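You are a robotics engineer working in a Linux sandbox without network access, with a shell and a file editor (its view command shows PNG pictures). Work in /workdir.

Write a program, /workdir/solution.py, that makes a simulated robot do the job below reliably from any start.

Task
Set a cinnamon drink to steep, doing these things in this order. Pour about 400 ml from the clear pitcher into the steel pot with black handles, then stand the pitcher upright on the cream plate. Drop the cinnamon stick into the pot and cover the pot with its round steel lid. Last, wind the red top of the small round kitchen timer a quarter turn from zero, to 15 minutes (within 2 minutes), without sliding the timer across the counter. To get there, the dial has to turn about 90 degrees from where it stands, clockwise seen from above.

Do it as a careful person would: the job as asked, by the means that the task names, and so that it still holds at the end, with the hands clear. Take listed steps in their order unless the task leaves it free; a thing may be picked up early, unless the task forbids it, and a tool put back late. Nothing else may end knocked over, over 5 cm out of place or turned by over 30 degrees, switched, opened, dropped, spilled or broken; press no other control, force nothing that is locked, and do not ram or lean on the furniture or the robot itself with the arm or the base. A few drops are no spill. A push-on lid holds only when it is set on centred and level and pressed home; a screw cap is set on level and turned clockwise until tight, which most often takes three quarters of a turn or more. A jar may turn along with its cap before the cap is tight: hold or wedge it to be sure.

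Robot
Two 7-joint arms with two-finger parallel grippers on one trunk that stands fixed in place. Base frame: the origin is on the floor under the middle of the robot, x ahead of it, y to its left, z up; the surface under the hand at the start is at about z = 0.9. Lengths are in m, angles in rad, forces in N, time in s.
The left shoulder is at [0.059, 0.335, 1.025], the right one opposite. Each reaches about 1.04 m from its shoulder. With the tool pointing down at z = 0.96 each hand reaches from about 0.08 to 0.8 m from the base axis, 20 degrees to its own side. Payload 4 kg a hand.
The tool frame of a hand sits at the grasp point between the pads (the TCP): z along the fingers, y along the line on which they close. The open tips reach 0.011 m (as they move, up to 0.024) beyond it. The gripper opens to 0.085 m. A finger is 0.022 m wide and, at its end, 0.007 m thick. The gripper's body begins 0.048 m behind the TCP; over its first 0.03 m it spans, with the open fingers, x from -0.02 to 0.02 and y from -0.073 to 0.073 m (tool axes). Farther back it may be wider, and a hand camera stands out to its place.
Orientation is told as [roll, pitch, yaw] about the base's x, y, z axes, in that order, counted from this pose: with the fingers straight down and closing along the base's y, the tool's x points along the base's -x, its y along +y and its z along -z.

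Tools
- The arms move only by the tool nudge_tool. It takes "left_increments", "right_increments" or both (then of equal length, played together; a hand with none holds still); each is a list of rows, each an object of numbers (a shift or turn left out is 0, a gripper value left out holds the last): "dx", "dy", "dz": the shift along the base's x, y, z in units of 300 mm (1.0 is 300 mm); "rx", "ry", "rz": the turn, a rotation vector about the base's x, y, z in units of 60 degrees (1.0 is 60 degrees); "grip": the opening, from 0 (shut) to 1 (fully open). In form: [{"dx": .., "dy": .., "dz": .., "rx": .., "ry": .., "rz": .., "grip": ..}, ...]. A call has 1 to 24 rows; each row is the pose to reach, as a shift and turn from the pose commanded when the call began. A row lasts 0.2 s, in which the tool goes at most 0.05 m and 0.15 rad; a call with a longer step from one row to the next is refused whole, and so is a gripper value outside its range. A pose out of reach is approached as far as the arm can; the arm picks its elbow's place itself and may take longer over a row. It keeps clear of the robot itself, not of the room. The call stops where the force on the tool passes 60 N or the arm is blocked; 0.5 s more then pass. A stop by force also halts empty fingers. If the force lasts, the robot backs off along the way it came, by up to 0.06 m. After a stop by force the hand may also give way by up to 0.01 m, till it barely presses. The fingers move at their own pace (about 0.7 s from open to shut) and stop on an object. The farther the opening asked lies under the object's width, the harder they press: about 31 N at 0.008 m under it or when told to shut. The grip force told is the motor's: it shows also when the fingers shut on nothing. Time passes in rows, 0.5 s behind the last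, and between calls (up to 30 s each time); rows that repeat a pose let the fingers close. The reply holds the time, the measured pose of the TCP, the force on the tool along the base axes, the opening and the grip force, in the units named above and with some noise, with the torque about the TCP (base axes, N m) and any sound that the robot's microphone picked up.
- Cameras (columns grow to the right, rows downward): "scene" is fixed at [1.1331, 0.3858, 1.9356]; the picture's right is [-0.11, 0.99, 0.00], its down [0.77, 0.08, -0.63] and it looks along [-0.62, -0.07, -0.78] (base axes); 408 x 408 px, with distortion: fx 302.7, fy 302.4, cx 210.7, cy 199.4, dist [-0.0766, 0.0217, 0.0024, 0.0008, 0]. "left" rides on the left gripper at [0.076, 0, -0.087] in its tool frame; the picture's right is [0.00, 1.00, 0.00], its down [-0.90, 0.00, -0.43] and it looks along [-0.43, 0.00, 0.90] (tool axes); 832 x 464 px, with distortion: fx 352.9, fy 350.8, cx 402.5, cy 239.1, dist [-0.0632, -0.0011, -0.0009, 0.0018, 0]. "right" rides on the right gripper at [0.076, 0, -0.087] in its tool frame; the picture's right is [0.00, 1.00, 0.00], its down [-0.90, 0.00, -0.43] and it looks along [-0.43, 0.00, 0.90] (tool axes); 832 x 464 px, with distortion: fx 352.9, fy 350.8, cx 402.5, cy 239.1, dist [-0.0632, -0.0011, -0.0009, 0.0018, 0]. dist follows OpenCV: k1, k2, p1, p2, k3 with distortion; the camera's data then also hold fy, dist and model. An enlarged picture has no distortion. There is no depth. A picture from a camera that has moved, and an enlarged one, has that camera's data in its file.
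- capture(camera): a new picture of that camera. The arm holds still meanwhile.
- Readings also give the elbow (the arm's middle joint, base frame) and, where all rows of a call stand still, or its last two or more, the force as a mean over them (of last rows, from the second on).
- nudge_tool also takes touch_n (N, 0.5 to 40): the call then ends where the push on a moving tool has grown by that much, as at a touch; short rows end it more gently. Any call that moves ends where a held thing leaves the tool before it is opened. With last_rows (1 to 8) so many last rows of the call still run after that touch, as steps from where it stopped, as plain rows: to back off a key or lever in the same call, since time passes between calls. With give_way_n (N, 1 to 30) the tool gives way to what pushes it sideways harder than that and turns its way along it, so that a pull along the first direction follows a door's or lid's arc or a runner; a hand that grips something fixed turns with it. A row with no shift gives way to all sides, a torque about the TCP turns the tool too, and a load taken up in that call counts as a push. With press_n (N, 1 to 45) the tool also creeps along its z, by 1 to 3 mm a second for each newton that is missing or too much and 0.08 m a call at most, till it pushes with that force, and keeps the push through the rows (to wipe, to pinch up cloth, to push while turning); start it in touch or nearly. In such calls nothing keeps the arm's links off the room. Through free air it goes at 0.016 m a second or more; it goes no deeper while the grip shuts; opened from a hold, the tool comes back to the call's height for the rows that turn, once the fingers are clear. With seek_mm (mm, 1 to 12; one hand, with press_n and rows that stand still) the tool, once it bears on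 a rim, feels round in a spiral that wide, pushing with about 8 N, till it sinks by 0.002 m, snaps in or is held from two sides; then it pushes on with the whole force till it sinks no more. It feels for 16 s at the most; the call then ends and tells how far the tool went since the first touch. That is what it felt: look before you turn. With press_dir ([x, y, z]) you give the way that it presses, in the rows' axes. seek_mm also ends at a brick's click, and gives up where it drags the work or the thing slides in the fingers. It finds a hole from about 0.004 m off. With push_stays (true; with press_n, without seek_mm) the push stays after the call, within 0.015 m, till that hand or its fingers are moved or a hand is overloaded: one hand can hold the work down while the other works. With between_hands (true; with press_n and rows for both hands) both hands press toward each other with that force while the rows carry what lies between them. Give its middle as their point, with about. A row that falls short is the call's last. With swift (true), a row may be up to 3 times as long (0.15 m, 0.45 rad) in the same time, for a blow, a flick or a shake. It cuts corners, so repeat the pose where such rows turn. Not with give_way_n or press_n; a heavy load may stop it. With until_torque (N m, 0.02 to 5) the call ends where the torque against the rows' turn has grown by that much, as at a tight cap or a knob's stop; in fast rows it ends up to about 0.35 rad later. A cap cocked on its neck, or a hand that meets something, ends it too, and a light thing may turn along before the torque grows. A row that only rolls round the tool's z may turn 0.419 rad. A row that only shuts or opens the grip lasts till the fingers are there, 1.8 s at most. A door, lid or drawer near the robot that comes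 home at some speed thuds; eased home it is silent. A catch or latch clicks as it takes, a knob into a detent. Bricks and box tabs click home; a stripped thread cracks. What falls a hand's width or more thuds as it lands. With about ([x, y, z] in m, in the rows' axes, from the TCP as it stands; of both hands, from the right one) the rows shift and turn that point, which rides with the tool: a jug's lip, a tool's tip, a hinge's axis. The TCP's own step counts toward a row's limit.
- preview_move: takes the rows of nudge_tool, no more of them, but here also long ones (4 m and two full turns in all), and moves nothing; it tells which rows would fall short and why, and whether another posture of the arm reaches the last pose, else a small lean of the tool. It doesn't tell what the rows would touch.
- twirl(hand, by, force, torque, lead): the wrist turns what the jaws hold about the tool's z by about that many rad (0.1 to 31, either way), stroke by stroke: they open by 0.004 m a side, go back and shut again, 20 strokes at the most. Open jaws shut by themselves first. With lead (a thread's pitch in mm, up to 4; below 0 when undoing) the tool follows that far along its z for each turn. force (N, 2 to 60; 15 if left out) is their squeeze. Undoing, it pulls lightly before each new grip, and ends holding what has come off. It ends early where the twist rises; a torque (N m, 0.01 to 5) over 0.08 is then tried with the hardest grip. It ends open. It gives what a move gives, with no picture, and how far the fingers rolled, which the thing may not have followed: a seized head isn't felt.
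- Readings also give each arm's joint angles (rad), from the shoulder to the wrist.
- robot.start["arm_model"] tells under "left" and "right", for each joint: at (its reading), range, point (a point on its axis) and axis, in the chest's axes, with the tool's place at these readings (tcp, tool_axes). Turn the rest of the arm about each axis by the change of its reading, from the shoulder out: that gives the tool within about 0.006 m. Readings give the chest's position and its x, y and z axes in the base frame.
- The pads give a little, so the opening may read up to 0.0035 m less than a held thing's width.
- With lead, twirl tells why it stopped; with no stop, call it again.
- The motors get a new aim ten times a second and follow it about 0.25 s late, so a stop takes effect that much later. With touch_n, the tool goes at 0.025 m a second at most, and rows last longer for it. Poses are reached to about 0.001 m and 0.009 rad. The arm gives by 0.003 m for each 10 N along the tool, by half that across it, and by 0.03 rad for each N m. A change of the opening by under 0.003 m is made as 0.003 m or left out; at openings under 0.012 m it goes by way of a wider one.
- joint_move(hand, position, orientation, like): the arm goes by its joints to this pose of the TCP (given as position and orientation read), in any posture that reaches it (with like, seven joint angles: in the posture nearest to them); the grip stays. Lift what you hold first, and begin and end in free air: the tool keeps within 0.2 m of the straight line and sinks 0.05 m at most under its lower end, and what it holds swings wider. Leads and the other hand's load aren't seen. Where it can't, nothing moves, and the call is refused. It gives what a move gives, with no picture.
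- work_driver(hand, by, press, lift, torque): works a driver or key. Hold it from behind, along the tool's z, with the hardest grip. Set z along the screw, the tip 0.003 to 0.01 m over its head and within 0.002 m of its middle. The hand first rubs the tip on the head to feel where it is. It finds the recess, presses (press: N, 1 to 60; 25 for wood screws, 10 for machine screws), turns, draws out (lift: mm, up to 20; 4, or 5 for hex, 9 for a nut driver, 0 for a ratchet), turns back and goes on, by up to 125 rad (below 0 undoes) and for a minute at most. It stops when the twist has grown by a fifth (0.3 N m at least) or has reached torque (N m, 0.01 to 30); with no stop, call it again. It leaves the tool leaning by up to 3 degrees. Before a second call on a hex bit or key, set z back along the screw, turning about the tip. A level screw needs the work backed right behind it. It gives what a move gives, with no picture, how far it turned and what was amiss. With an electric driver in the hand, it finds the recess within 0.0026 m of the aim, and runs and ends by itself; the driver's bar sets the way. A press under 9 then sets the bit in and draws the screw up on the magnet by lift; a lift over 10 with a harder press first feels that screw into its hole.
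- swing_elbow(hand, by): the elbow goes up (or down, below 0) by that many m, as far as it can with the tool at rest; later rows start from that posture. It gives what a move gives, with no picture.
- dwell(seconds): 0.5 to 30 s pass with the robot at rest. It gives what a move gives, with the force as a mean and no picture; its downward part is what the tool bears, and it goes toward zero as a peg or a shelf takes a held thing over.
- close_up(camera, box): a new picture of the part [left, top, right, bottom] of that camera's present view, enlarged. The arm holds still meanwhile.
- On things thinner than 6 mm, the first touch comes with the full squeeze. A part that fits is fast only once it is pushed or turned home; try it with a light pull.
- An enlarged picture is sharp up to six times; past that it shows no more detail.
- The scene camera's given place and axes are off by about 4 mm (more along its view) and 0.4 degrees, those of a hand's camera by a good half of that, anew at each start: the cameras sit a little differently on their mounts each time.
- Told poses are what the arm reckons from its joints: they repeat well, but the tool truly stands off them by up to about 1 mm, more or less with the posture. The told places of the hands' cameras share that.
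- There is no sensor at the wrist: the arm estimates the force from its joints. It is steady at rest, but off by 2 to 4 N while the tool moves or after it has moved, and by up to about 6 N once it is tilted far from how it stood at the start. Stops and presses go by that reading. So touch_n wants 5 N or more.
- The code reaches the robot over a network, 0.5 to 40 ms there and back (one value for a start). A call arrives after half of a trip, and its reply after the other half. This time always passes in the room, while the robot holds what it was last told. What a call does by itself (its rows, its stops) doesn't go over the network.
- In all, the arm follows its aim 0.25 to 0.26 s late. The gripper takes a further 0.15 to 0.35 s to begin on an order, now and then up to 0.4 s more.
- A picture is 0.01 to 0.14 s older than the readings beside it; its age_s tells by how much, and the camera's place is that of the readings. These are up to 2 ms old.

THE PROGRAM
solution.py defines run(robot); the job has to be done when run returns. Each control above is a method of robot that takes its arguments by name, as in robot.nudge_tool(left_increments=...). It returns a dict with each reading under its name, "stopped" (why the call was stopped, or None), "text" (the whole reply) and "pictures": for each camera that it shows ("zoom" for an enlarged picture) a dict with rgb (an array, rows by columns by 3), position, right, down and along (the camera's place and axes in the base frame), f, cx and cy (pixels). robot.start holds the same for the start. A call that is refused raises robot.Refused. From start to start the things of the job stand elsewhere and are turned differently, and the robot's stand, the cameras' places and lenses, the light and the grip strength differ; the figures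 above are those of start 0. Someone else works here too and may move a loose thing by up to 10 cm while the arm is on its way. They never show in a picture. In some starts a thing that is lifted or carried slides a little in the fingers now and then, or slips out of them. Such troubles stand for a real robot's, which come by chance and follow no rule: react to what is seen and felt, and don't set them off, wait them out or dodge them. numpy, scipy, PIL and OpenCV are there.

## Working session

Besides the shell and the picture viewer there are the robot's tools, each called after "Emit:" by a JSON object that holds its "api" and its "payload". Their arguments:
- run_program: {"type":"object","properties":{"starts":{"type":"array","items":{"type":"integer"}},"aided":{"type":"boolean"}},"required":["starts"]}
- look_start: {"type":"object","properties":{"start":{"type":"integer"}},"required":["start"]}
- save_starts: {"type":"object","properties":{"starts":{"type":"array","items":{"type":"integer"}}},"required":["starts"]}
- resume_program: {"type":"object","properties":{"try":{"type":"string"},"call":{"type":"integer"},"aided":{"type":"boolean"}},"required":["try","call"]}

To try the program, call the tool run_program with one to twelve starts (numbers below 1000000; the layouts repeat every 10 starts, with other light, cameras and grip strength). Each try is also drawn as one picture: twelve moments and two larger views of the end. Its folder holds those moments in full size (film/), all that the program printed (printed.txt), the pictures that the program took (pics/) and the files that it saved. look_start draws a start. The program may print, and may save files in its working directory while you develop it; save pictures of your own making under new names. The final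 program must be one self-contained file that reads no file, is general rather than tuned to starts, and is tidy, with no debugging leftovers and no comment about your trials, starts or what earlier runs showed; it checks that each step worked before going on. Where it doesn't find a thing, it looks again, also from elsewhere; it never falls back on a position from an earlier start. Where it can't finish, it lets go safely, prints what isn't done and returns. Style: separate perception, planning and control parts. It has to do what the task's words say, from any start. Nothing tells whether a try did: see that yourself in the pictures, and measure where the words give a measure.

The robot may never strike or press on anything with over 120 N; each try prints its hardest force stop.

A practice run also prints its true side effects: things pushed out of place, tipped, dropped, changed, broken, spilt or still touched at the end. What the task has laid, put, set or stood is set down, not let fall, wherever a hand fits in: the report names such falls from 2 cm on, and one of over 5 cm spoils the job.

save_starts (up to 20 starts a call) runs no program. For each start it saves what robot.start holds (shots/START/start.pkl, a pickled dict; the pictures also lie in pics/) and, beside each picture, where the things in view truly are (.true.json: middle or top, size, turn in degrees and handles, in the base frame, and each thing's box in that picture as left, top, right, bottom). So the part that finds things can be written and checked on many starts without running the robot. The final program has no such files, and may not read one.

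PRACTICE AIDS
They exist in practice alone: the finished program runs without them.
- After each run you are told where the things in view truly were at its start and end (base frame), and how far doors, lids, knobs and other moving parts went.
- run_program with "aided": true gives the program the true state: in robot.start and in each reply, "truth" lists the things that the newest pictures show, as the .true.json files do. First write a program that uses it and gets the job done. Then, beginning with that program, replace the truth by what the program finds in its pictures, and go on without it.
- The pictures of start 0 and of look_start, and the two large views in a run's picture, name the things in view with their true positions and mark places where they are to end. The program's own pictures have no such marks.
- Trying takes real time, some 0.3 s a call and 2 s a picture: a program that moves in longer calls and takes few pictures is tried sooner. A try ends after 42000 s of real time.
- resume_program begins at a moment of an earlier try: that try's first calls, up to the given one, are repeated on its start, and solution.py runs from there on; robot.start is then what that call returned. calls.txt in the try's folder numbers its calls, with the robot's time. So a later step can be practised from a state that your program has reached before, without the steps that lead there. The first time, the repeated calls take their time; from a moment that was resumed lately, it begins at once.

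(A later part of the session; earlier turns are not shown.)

View /workdir/dev/m_scene_a.png

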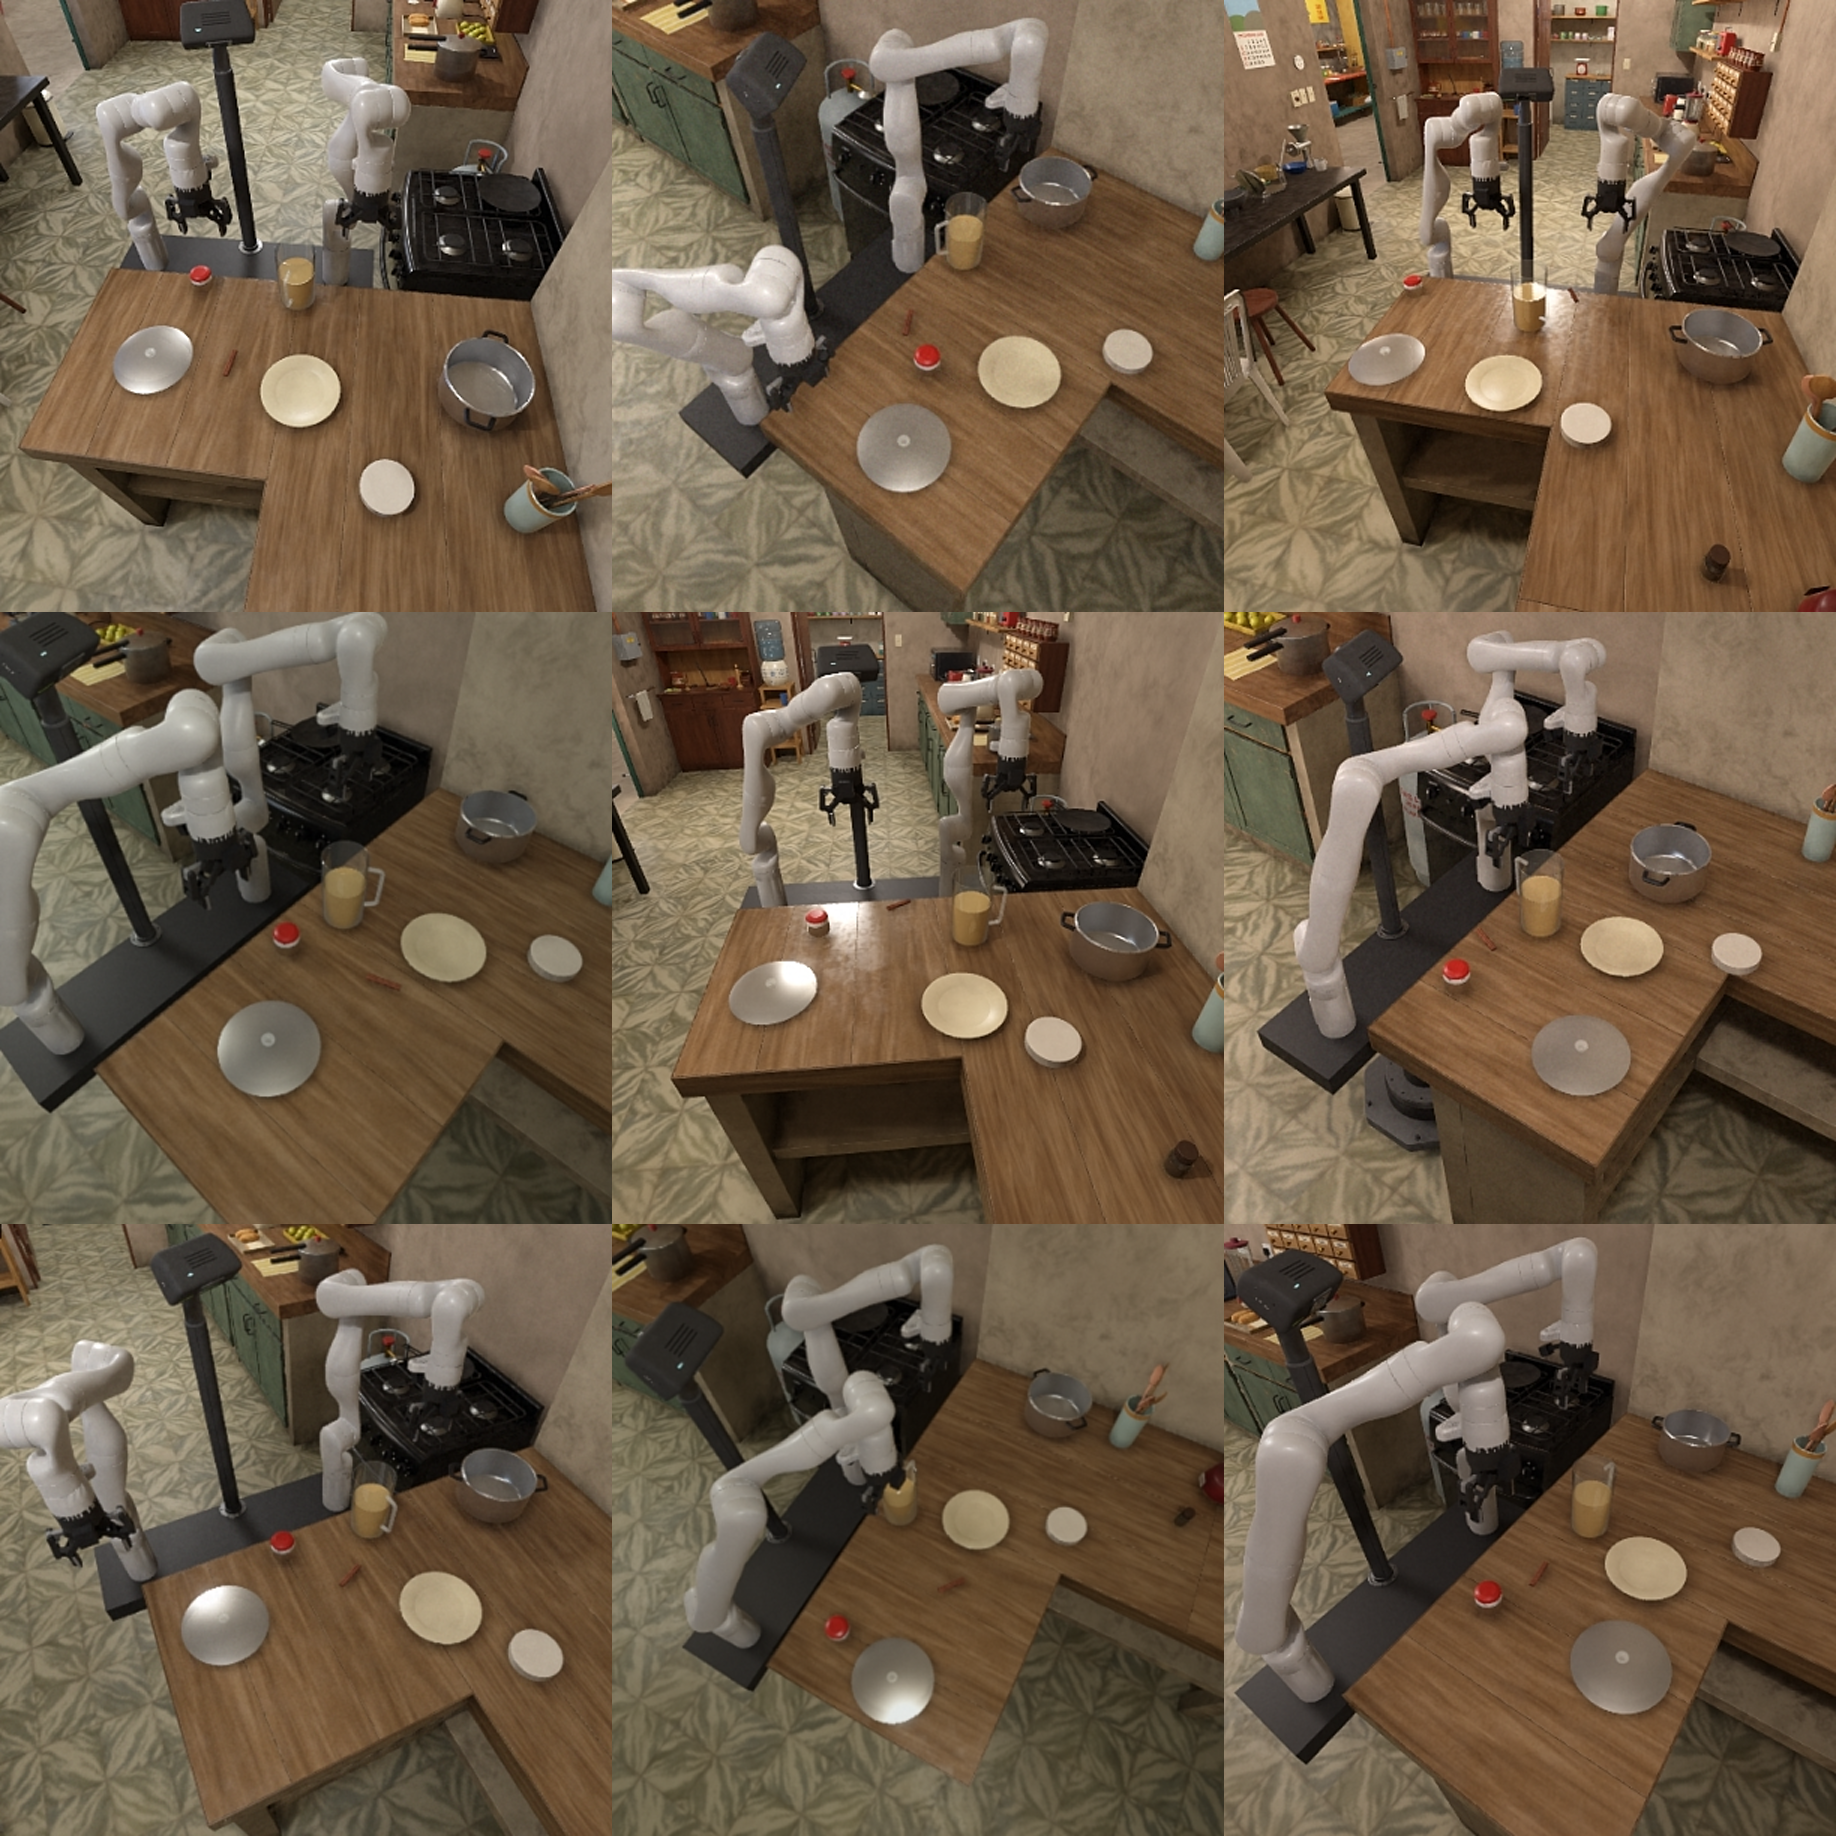

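View /workdir/dev/m_left_a.png

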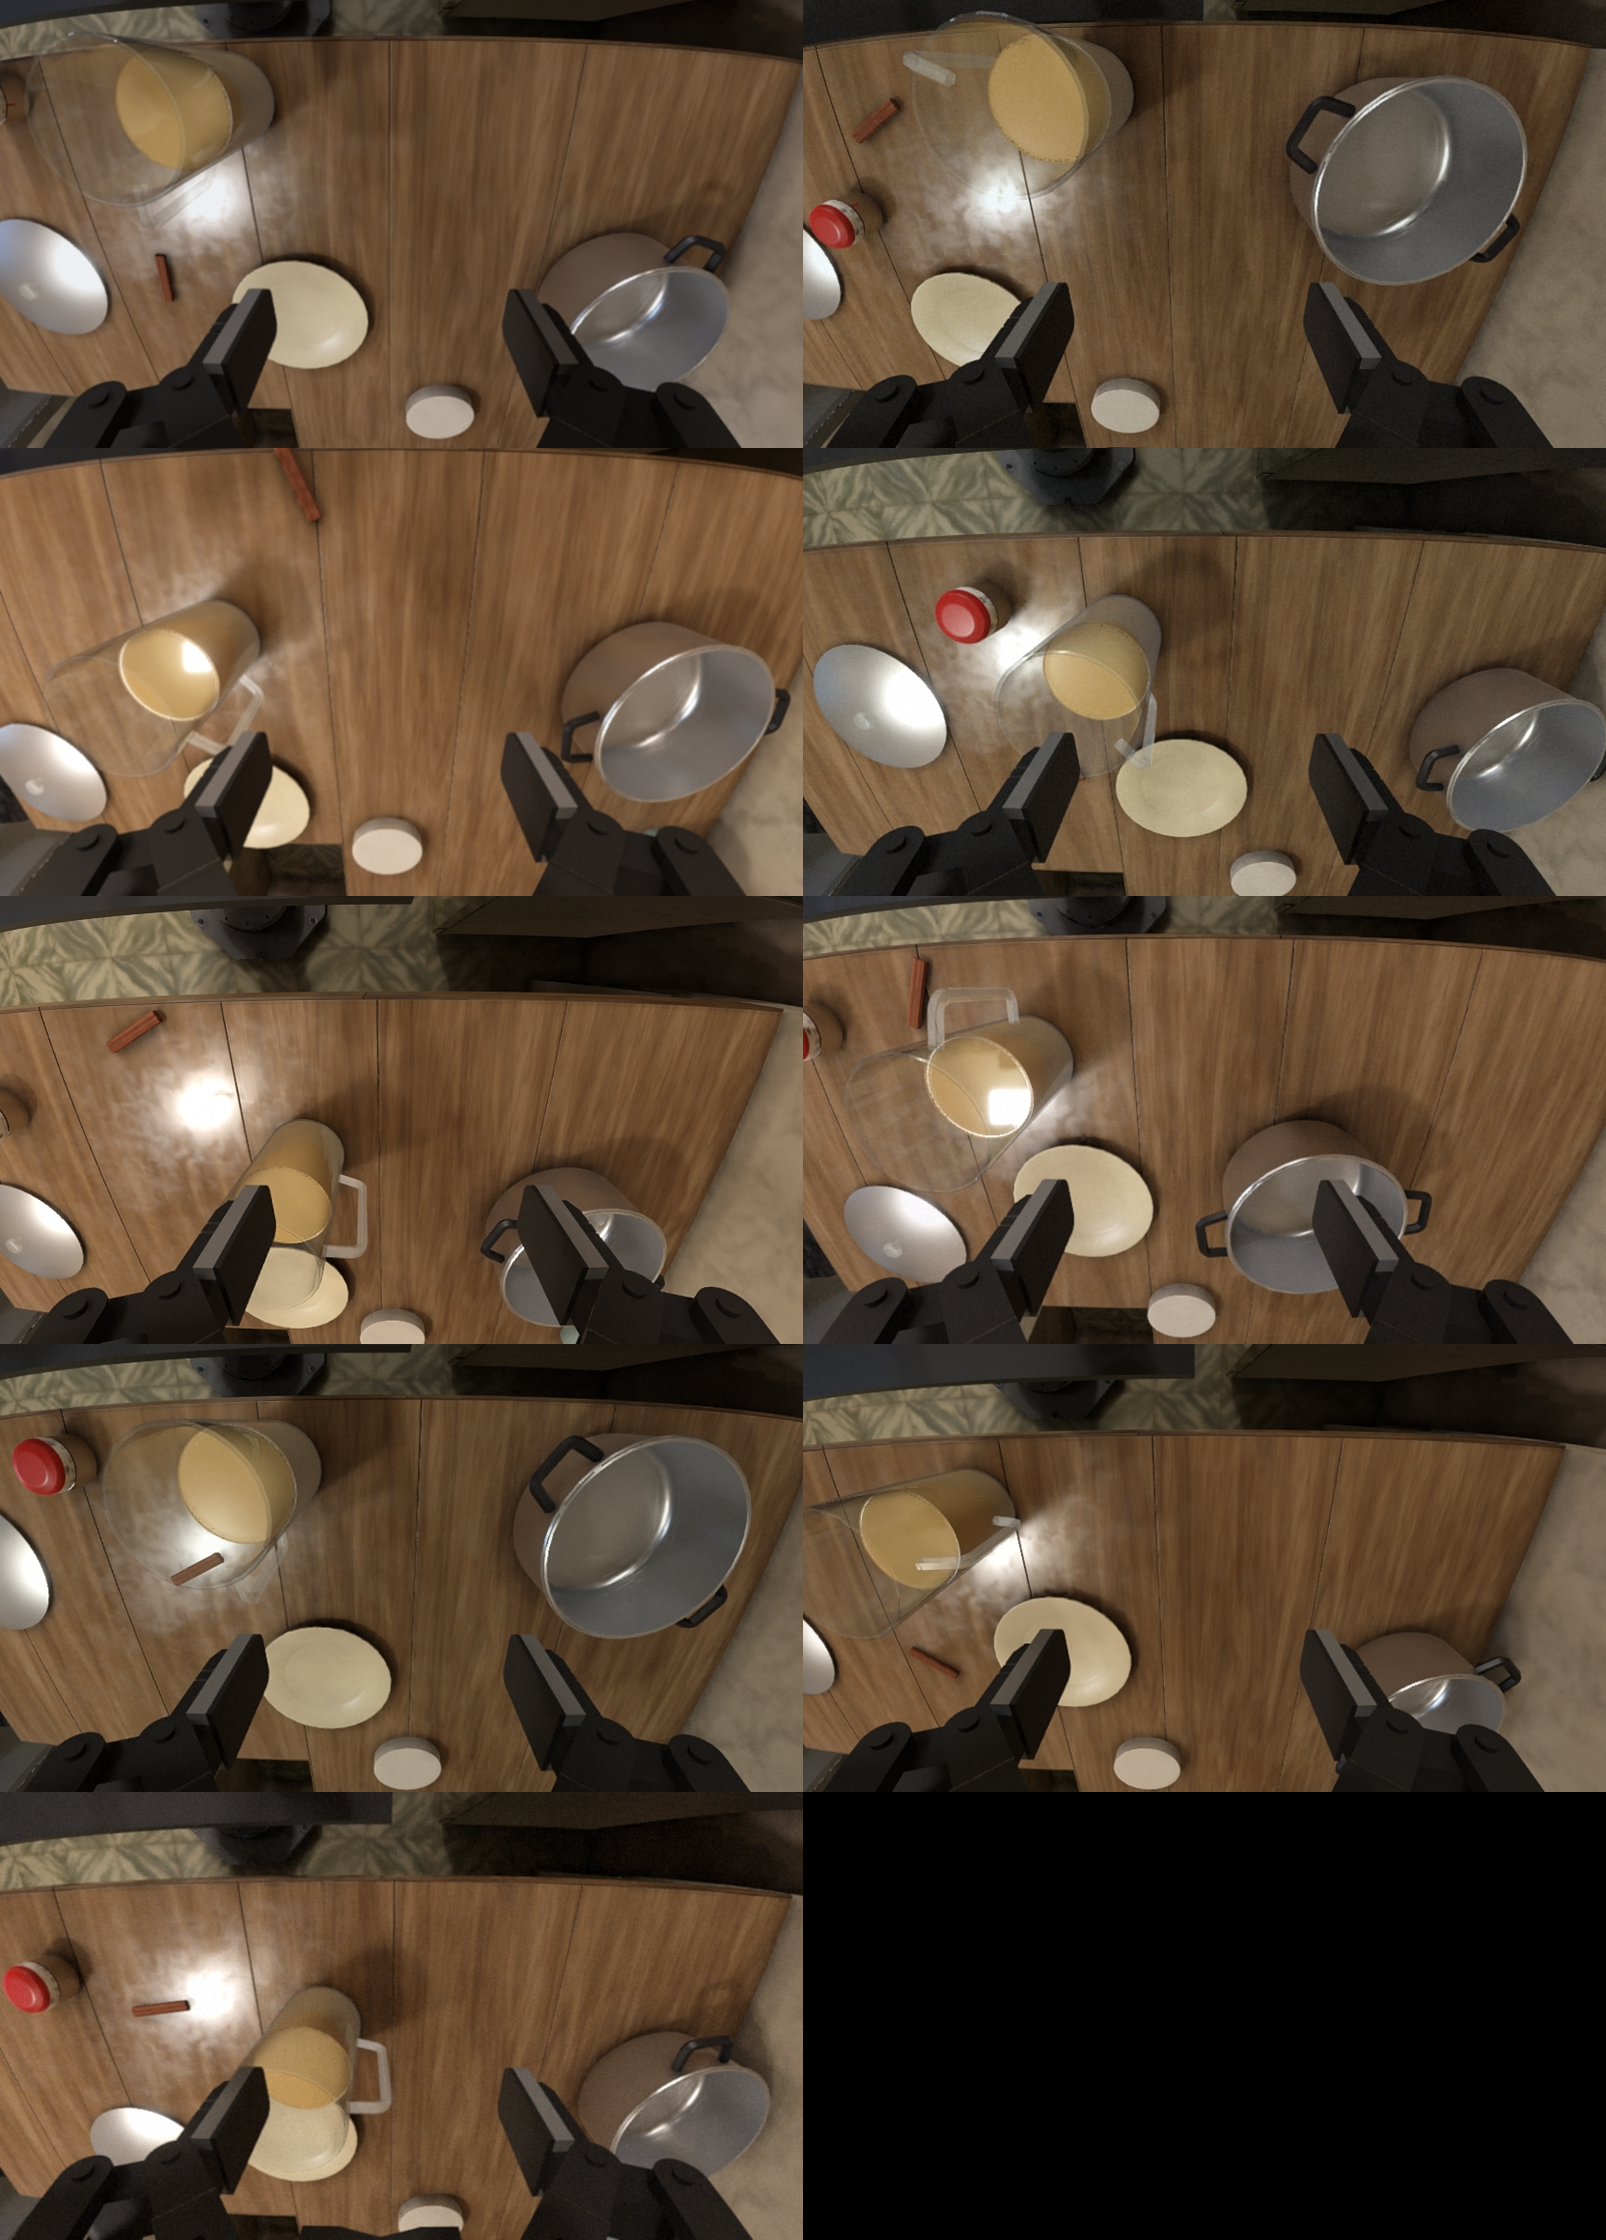

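View /workdir/dev/m_right_a.png

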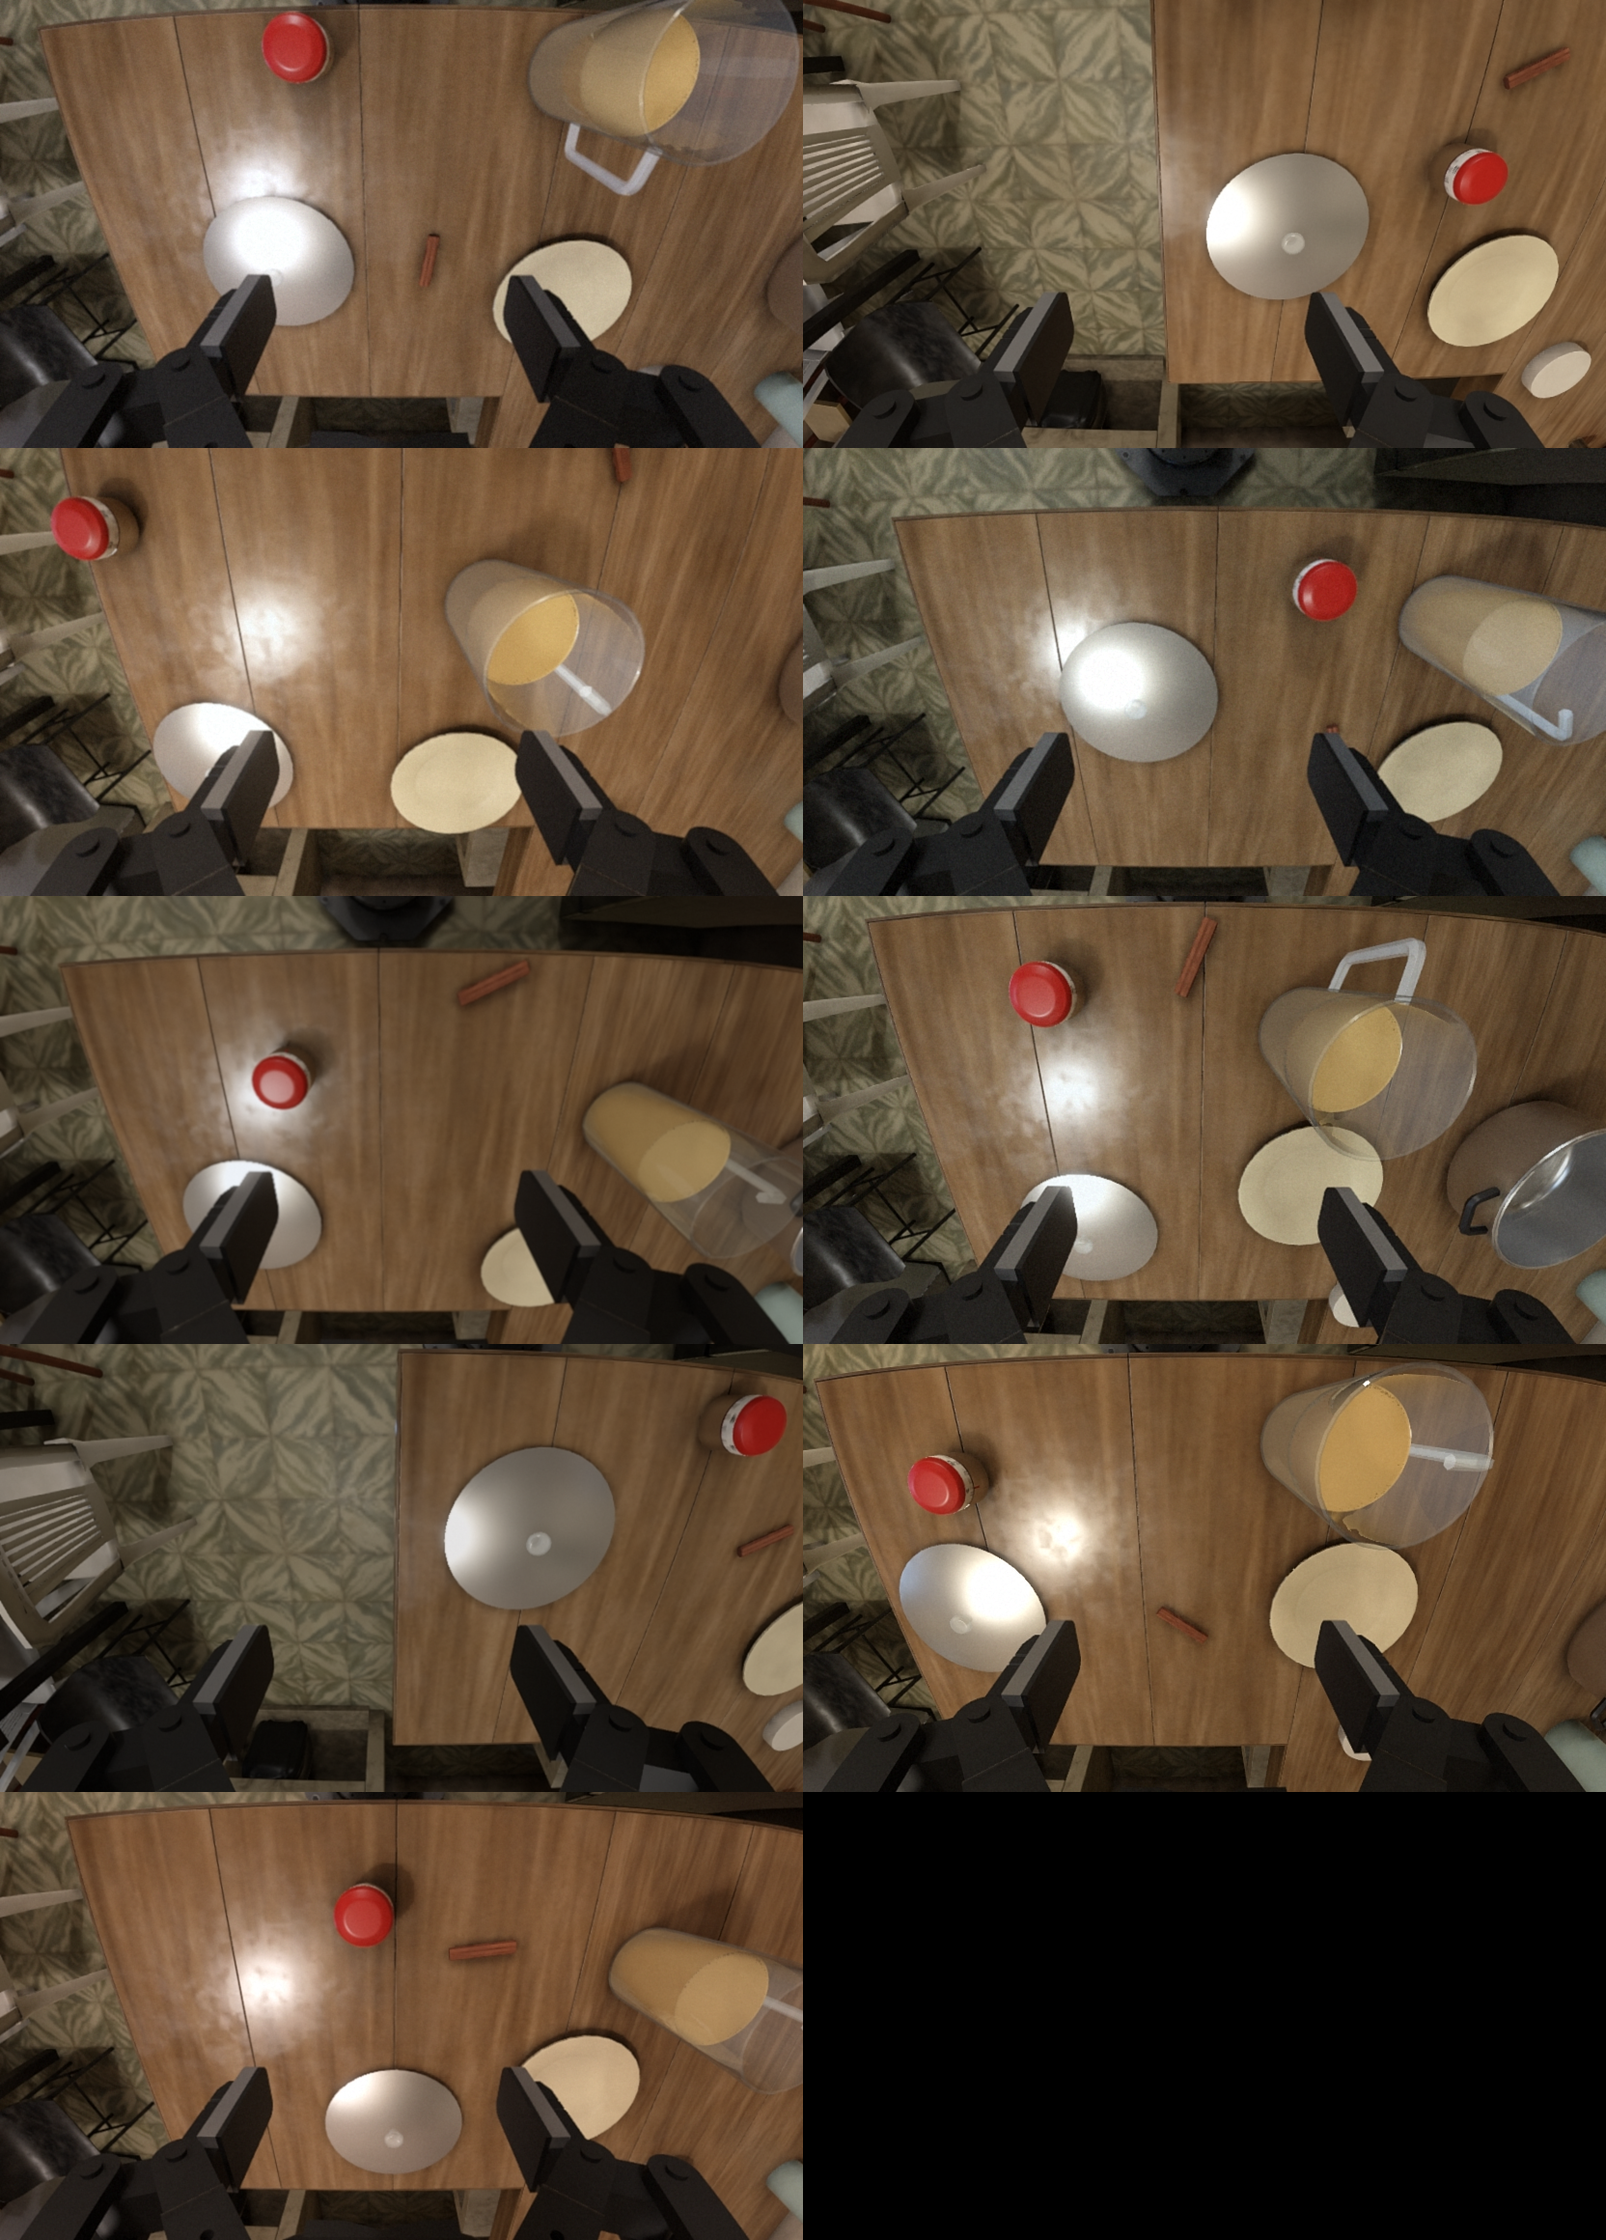

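```bash
cd /workdir; cat > dev/base.py <<'E'
import numpy as np, cv2, pickle, time
from scipy.spatial.transform import Rotation as Rot
R0=np.diag([-1.,1.,-1.])
def unit(v): v=np.asarray(v,float); return v/np.linalg.norm(v)
def rot(v): return Rot.from_rotvec(v).as_matrix()
def rotvec(R): return Rot.from_matrix(R).as_rotvec()
def from_rpy(o): return Rot.from_euler('xyz',o).as_matrix()@R0
def to_rpy(R): return Rot.from_matrix(R@R0.T).as_euler('xyz')
def tool(az,lean,flip=False):
    """fingers down, leaned by `lean` toward azimuth az; camera behind/below unless flip"""
    R=rot([0,0,az])@rot([0,-lean,0])@R0
    return R@rot([0,0,np.pi]) if flip else R
class Arm:
    def __init__(s,robot,side):
        s.r=robot; s.side=side; s.last=robot.start; s.sync()
    def sync(s):
        s.p,s.R=s.meas()
    def meas(s):
        return np.array(s.last[s.side+'_position']),from_rpy(s.last[s.side+'_orientation'])
    def get(s,k): return np.array(s.last[s.side+'_'+k])
    def show(s,tag=''):
        p,R=s.meas()
        print(tag,'t',s.last['clock'],'p',p,'dp',np.round((p-s.p)*1000,1),'dR',np.round(np.degrees(rotvec(R@s.R.T)),2),'F',s.get('contact_force'),'T',s.get('ft_torque'),'op',s.get('opening'),'gf',s.get('grip_force'),'q',s.get('joint angles'),'stop',s.last['stopped'])
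    def follow(s,poses,grip=None,**kw):
        for k in range(0,len(poses),24):
            rows=[]
            for p,R in poses[k:k+24]:
                d=(p-s.p)/0.3; w=rotvec(R@s.R.T)/np.radians(60)
                row=dict(dx=d[0],dy=d[1],dz=d[2],rx=w[0],ry=w[1],rz=w[2])
                if grip is not None: row['grip']=grip
                rows.append({a:float(b) for a,b in row.items()})
            s.last=s.r.nudge_tool(**{s.side+'_increments':rows},**kw)
            s.p,s.R=p,R
            if s.last['stopped']:
                print('STOP',s.last['text']); s.sync(); return s.last
        return s.last
    def move(s,p=None,R=None,step=0.04,turn=0.12,grip=None,**kw):
        p=s.p if p is None else np.asarray(p,float); R=s.R if R is None else R
        w=rotvec(R@s.R.T)
        n=int(max(1,np.ceil(np.linalg.norm(p-s.p)/step),np.ceil(np.linalg.norm(w)/turn)))
        return s.follow([(s.p+(p-s.p)*k/n,rot(w*k/n)@s.R) for k in range(1,n+1)],grip,**kw)
    def grip(s,g,n=1): return s.follow([(s.p,s.R)]*n,g)
    def jmove(s,p,R,like=None):
        kw={} if like is None else dict(like=[float(x) for x in like])
        s.last=s.r.joint_move(hand=s.side,position=[float(x) for x in p],orientation=[float(x) for x in to_rpy(R)],**kw)
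        s.p,s.R=np.array(p,float),R
        if s.last['stopped']: print('STOP',s.last['text']); s.sync()
    def dwell(s,t): s.last=s.r.dwell(seconds=t); return s.last
CAM_AT=np.array([0.076,0,-0.087])
def cam_pose(eye,target,az=None):
    """tool pose that puts the hand camera at eye looking at target, picture upright (camera above the fingers)"""
    a=unit(np.array(target)-eye)
    r=unit(np.cross(a,[0,0,1.])) if az is None else np.array([np.sin(az),-np.cos(az),0])
    d=np.cross(a,r)
    Ct=np.array([[0,1,0],[-.9015,0,-.4328],[-.4328,0,.9015]]).T
    R=np.array([r,d,a]).T@Ct.T
    R=Rot.from_matrix(R).as_matrix()
    return np.array(eye)-R@CAM_AT,R
def truth(rep,name):
    for t in rep['truth']:
        if t['name']==name: return t
E
cat > dev/e1.py <<'E'
def run(robot):
    print(robot.start.keys()); print(robot.start['truth'])
    import os; print(os.getcwd(), os.listdir('.'), [m for m in dir(robot) if not m.startswith('__')])
    L=Arm(robot,'left'); Rr=Arm(robot,'right')
    L.move(L.p+[0,0.15,0.05]); L.show('L'); print(L.last['text']); print(L.last.keys(), L.last['pictures'].keys())
    r=robot.preview_move(left_increments=[dict(dx=1.0),dict(dx=2.0),dict(dx=0,rz=2.5)]); print(r)
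    c=np.array([0.349,0.115,1.0])
    # left looks at pitcher from +y
    p,R=cam_pose(np.array([0.33,0.42,1.16]),c)
    print(p,R)
    L.jmove(p,R); L.show('L'); print(L.last['text'])
    r=robot.capture(camera='left'); print(r['text'], r.keys())
    r=robot.close_up(camera='left',box=[270,80,540,400]); print(r['text'], {k:(v if k!='rgb' else v.shape) for k,v in r['pictures']['zoom'].items()})
    r=robot.close_up(camera='scene',box=[150,150,280,280]); print(r['text'], {k:(v if k!='rgb' else v.shape) for k,v in r['pictures']['zoom'].items()})
E
cat dev/base.py dev/e1.py > solution.py
```

```text
(no output)
```

Emit:
{"api": "run_program", "payload": {"starts": [6], "aided": true}}

```text
start 6: the program ran to its end; ended at 5 s after 6 calls; force stops 0; side effects: none; picture: runs/002_start6/film.png
truly, at the start (base frame, m): plastic pitcher middle [0.349, 0.115, 1.0], turned -2.0 degrees; steel pot middle [0.547, 0.451, 0.954], turned 98.0 degrees; plastic plate middle [0.58, 0.152, 0.909], turned 100.0 degrees; cinnamon stick middle [0.29, -0.01, 0.905], turned 156.0 degrees; steel pot lid middle [0.666, -0.17, 0.919], turned 2.0 degrees; dial middle [0.323, -0.162, 0.948], turned to 0.0 degrees (shut 0.0, open 355.0); kitchen timer middle [0.323, -0.162, 0.917], turned -52.0 degrees
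truly, at the end (base frame, m): plastic pitcher middle [0.349, 0.115, 1.0], turned -2.0 degrees; steel pot middle [0.547, 0.451, 0.954], turned 98.0 degrees; plastic plate middle [0.58, 0.152, 0.909], turned 100.0 degrees; cinnamon stick middle [0.29, -0.01, 0.905], turned 156.0 degrees; steel pot lid middle [0.666, -0.17, 0.919], turned 2.0 degrees; dial middle [0.323, -0.162, 0.948], turned to 0.0 degrees (shut 0.0, open 355.0); kitchen timer middle [0.323, -0.162, 0.917], turned -52.0 degrees
truly, parts that move: dial turns from 0 (shut) to 355 (open) degrees: 0 at the start, 0 to 0 on the way, 0 at the end
], 'yaw': 100.0, 'tilt': 0, 'foot_top_z': [0.9, 0.918]}, {'name': 'cinnamon stick', 'centre': [0.29, -0.01, 0.905], 'size': [0.08, 0.016, 0.01], 'yaw': 156.0, 'tilt': 0, 'foot_top_z': [0.9, 0.91]}, {'name': 'steel pot lid', 'centre': [0.666, -0.17, 0.919], 'size': [0.212, 0.212, 0.039], 'yaw': 2.0, 'tilt': 0, 'foot_top_z': [0.9, 0.939], 'handles': [[0.666, -0.17, 0.935]]}, {'name': 'dial', 'centre': [0.323, -0.162, 0.948], 'moves': 'turns', 'axis': [0.0, 0.0, -1.0], 'pivot': [0.323, -0.162, 0.939], 'now': 0.0, 'shut_open': [0.0, 355.0]}, {'name': 'kitchen timer', 'centre': [0.323, -0.162, 0.917], 'size': [0.062, 0.062, 0.034], 'yaw': -52.0, 'tilt': 0, 'foot_top_z': [0.9, 0.934]}], 'pictures': {}}
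[0.33524181 0.3358551  1.08102431] [[ 2.15934413e-03 -9.98065291e-01  6.21370504e-02]
 [-3.46631558e-02 -6.21745591e-02 -9.97463177e-01]
 [ 9.99396719e-01  3.33066907e-16 -3.47303489e-02]]
L t 5.2 p [0.3351 0.3357 1.0809] dp [-0.1 -0.2 -0.1] dR [-0.17 -0.17 -0.23] F [ 5.1 -3.2 -0.4] T [ 0.29 -0.13 -0.76] op 0.0853 gf 0.1 q [ 1.473 -1.094  1.88   2.014 -0.422  1.333  2.035] stop None
clock: 5.2
left_position: [0.3351, 0.3357, 1.0809]
left_orientation: [-0.086, 1.539, 1.543]
left_contact_force: [5.1, -3.2, -0.4]
left_ft_torque: [0.29, -0.13, -0.76]
left_opening: 0.0853
left_grip_force: 0.1
left_joint angles: [1.473, -1.094, 1.88, 2.014, -0.422, 1.333, 2.035]
left_elbow: [0.0382, 0.7012, 1.223]
right_position: [0.3761, -0.0125, 1.2197]
right_orientation: [0.003, 0.0, 0.0]
right_contact_force: [0.9, -0.6, -0.6]
right_ft_torque: [0.11, 0.05, 0.03]
right_opening: 0.0853
right_grip_force: 0.0
right_joint angles: [0.915, 0.372, 0.253, 0.838, -0.101, 1.937, 2.426]
right_elbow: [0.1591, -0.2112, 1.416]
chest position: [-0.0002, -0.0001, 1.0246]
chest axes: [[1.0, 0.0, 0.0], [0.0, 1.0, -0.0001], [0.0, 0.0001, 1.0]]
taken dict_keys(['stopped', 'text', 'taken', 'truth', 'pictures'])
1.40 times; it has an f, cx and cy of its own {'position': array([0.3298, 0.42  , 1.1579]), 'right': array([-0.9983, -0.0584, -0.0035]), 'down': array([-0.0237,  0.458 , -0.8886]), 'along': array([ 0.0535, -0.887 , -0.4586]), 'f': 492.7, 'cx': 412.9, 'cy': 228.5, 'age_s': 0.038, 'rgb': (461, 832, 3)}
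3.13 times; it has an f, cx and cy of its own {'position': array([ 1.1516, -1.0493,  2.2446]), 'right': array([0.8251, 0.565 , 0.    ]), 'down': array([ 0.3864, -0.5643, -0.7296]), 'along': array([-0.4122,  0.602 , -0.6839]), 'f': 1606.4, 'cx': 190.4, 'cy': 155.1, 'age_s': 0.053, 'rgb': (408, 408, 3)}
```

```bash
cd /workdir; ls -R runs/002_start6 | head -50; cut -c1-600 runs/002_start6/printed.txt | head -40; cat runs/002_start6/calls.txt | cut -c1-200
```

```text
runs/002_start6:
calls.txt
film
film.png
pics
printed.txt
solution.py

runs/002_start6/film:
00_0s.png
01_0s.png
02_0s.png
03_5s.png
04_5s.png
05_5s.png
06_5s.png
07_5s.png
08_5s.png
09_5s.png
10_5s.png
11_5s.png

runs/002_start6/pics:
000_left.json
000_left.png
000_right.json
000_right.png
000_scene.json
000_scene.png
005_left.json
005_left.png
006_zoom.json
006_zoom.png
007_zoom.json
007_zoom.png
dict_keys(['stopped', 'text', 'clock', 'left_position', 'left_orientation', 'left_contact_force', 'left_ft_torque', 'left_opening', 'left_grip_force', 'left_joint angles', 'left_elbow', 'right_position', 'right_orientation', 'right_contact_force', 'right_ft_torque', 'right_opening', 'right_grip_force', 'right_joint angles', 'right_elbow', 'chest position', 'chest axes', 'truth', 'pictures', 'arm_model'])
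[{'name': 'plastic pitcher', 'centre': [0.349, 0.115, 1.0], 'size': [0.147, 0.11, 0.2], 'yaw': -2.0, 'tilt': 0, 'foot_top_z': [0.9, 1.1]}, {'name': 'steel pot', 'centre': [0.547, 0.451, 0.954], 'size': [0.286, 0.206, 0.108], 'yaw': 98.0, 'tilt': 0, 'foot_top_z': [0.9, 1.008]}, {'name': 'plastic plate', 'centre': [0.58, 0.152, 0.909], 'size': [0.2, 0.2, 0.018], 'yaw': 100.0, 'tilt': 0, 'foot_top_z': [0.9, 0.918]}, {'name': 'cinnamon stick', 'centre': [0.29, -0.01, 0.905], 'size': [0.08, 0.016, 0.01], 'yaw': 156.0, 'tilt': 0, 'foot_top_z': [0.9, 0.91]}, {'name': 'steel pot lid', 'centre': [0.666
/workdir/runs/002_start6 ['.link', 'solution.py', 'printed.txt', 'pics'] ['Refused', '_answer', '_n', 'start']
L t 1.5 p [0.3426 0.4381 1.2609] dp [ -0.2 -18.6  -8.1] dR [-0.11  0.    0.  ] F [ 0.3  0.6 -0.7] T [-0.24 -0.03 -0.04] op 0.0853 gf 0.0 q [ 1.545 -0.347  1.297  1.155  0.377  2.053  3.061] stop None
clock: 1.5
left_position: [0.3426, 0.4381, 1.2609]
left_orientation: [-0.002, 0.0, -0.002]
left_contact_force: [0.3, 0.6, -0.7]
left_ft_torque: [-0.24, -0.03, -0.04]
left_opening: 0.0853
left_grip_force: 0.0
left_joint angles: [1.545, -0.347, 1.297, 1.155, 0.377, 2.053, 3.061]
left_elbow: [0.067, 0.4679, 1.422]
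left hand out of reach, approached as far as the arm can: row 4 (row 4: joint 6, 7 at its end (1 is at the shoulder); short by 0.021 m and 0.0 rad)
right_position: [0.3761, -0.0124, 1.2197]
right_orientation: [0.003, 0.0, 0.0]
right_contact_force: [0.7, -1.8, -1.8]
right_ft_torque: [0.21, 0.1, 0.06]
right_opening: 0.0853
right_grip_force: 0.1
right_joint angles: [0.915, 0.372, 0.253, 0.838, -0.101, 1.937, 2.426]
right_elbow: [0.1591, -0.2112, 1.416]
left joints allow a turn about the tool's z of: [0.0, -6.283]
chest position: [-0.0002, -0.0002, 1.0246]
chest axes: [[1.0, 0.0, 0.0], [0.0, 1.0, 0.0], [0.0, 0.0, 1.0]]
dict_keys(['stopped', 'text', 'clock', 'left_position', 'left_orientation', 'left_contact_force', 'left_ft_torque', 'left_opening', 'left_grip_force', 'left_joint angles', 'left_elbow', 'left hand out of reach, approached as far as the arm can', 'right_position', 'right_orientation', 'right_contact_force', 'right_ft_torque', 'right_opening', 'right_grip_force', 'right_joint angles', 'right_elbow', "left joints allow a turn about the tool's z of", 'chest position', 'chest axes', 'truth', 'pictures']) dict_keys([])
{'stopped': None, 'text': 'left hand would fall short: row 1, 2, 3 (row 1: joint 6, 7 at its end (1 is at the shoulder); short by 0.214 m and 0.035 rad; another posture of the arm reaches the last pose)', 'left hand would fall short': 'row 1, 2, 3 (row 1: joint 6, 7 at its end (1 is at the shoulder); short by 0.214 m and 0.035 rad; another posture of the arm reaches the last pose)', 'truth': [{'name': 'plastic pitcher', 'centre': [0.349, 0.115, 1.0], 'size': [0.147, 0.11, 0.2], 'yaw': -2.0, 'tilt': 0, 'foot_top_z': [0.9, 1.1]}, {'name': 'steel pot', 'centre': [0.547, 0.451, 0.954], 'size': [0.
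[0.33524181 0.3358551  1.08102431] [[ 2.15934413e-03 -9.98065291e-01  6.21370504e-02]
 [-3.46631558e-02 -6.21745591e-02 -9.97463177e-01]
 [ 9.99396719e-01  3.33066907e-16 -3.47303489e-02]]
L t 5.2 p [0.3351 0.3357 1.0809] dp [-0.1 -0.2 -0.1] dR [-0.17 -0.17 -0.23] F [ 5.1 -3.2 -0.4] T [ 0.29 -0.13 -0.76] op 0.0853 gf 0.1 q [ 1.473 -1.094  1.88   2.014 -0.422  1.333  2.035] stop None
clock: 5.2
left_position: [0.3351, 0.3357, 1.0809]
left_orientation: [-0.086, 1.539, 1.543]
left_contact_force: [5.1, -3.2, -0.4]
left_ft_torque: [0.29, -0.13, -0.76]
left_opening: 0.0853
left_grip_force: 0.1
left_joint angles: [1.473, -1.094, 1.88, 2.014, -0.422, 1.333, 2.035]
left_elbow: [0.0382, 0.7012, 1.223]
1 1.5 s nudge_tool
2 1.5 s preview_move
3 5.2 s joint_move
4 5.2 s capture
5 5.3 s close_up
6 5.3 s close_up
```

View /workdir/runs/002_start6/pics/006_zoom.png

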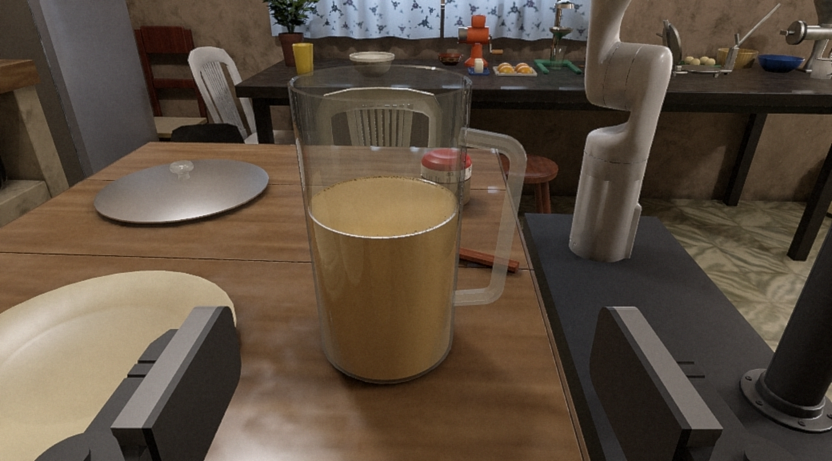

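```bash
cd /workdir; cat > dev/vis.py <<'E'
import numpy as np, cv2, json
def load(path):
    d=json.load(open(path+'.json')); d['rgb']=cv2.imread(path+'.png')[:,:,::-1].copy()
    for k in ('position','right','down','along'): d[k]=np.array(d[k])
    return d
def proj(c,P):
    Q=np.asarray(P,float)-c['position']
    z=Q@c['along']; x=Q@c['right']/z; y=Q@c['down']/z
    k1,k2,p1,p2,k3=c.get('dist',[0]*5)
    r2=x*x+y*y; g=1+k1*r2+k2*r2*r2+k3*r2**3
    xd=x*g+2*p1*x*y+p2*(r2+2*x*x); yd=y*g+p1*(r2+2*y*y)+2*p2*x*y
    return np.stack([c['cx']+c['f']*xd,c['cy']+c.get('fy',c['f'])*yd],-1)
def rect(c,o,u,v,ur,vr,s=4,grid=10):
    """u to the right, v up, ranges in mm, s px per mm"""
    U,V=np.meshgrid(np.arange(ur[0],ur[1],1/s),np.arange(vr[1],vr[0],-1/s))
    P=np.array(o)+U[...,None]/1000*np.array(u)+V[...,None]/1000*np.array(v)
    m=proj(c,P).astype(np.float32)
    im=cv2.remap(c['rgb'][:,:,::-1],m[...,0],m[...,1],cv2.INTER_CUBIC).copy()
    if grid:
      for a in range(int(np.ceil(ur[0]/grid))*grid,int(ur[1]),grid):
        for b in range(int(np.ceil(vr[0]/grid))*grid,int(vr[1]),grid):
            x,y=int((a-ur[0])*s),int((vr[1]-b)*s)
            cv2.circle(im,(x,y),1,(0,255,0),-1)
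        if a%(2*grid)==0: cv2.putText(im,str(a),(int((a-ur[0])*s)-8,12),0,0.35,(0,255,255),1)
      for b in range(int(np.ceil(vr[0]/grid))*grid,int(vr[1]),grid):
        if b%(2*grid)==0: cv2.putText(im,str(b),(0,int((vr[1]-b)*s)+4),0,0.35,(0,255,255),1)
    return im
E
cat > dev/e1.py <<'E'
def zoom(robot,side,P,half):
    c=robot.capture(camera=side)['pictures'][side]
    Q=np.array(P)-c['position']; z=Q@c['along']; u=c['cx']+c['f']*(Q@c['right'])/z; v=c['cy']+c['f']*(Q@c['down'])/z
    h=half/z*c['f']
    robot.close_up(camera=side,box=[int(u-h*1.79),int(v-h),int(u+h*1.79),int(v+h)])
def run(robot):
    L=Arm(robot,'left'); Rr=Arm(robot,'right')
    c=np.array([0.349,0.115,1.0])
    p,R=cam_pose(np.array([0.33,0.42,1.10]),c)
    L.jmove(p+[0,0,.05],R); L.move(p); L.show('L')
    zoom(robot,'left',c+[0,0,.06],0.06)
    zoom(robot,'left',c+[0,0,-.05],0.06)
    zoom(robot,'left',[0.666,-0.17,0.92],0.06)
    L.move(p+[0,0,.2])
    p,R=cam_pose(np.array([0.33,0.115,1.40]),c,az=-np.pi/2)
    L.jmove(p,R); L.show()
    zoom(robot,'left',c+[-0.02,0,.1],0.065)
    L.move(p+[0,0.1,0])
    # timer and lid from the side
    t=np.array([0.323,-0.162,0.94])
    p,R=cam_pose(np.array([0.42,-0.38,1.07]),t)
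    Rr.jmove(p+[0,0,.1],R); Rr.move(p); Rr.show()
    zoom(robot,'right',t,0.04)
    Rr.move(p+[0,0,.1])
    t=np.array([0.666,-0.17,0.93])
    p,R=cam_pose(np.array([0.45,-0.30,1.07]),t)
    Rr.jmove(p+[0,0,.1],R); Rr.move(p); Rr.show()
    zoom(robot,'right',t,0.03)
E
cat dev/base.py dev/e1.py > solution.py
```

```text
(no output)
```

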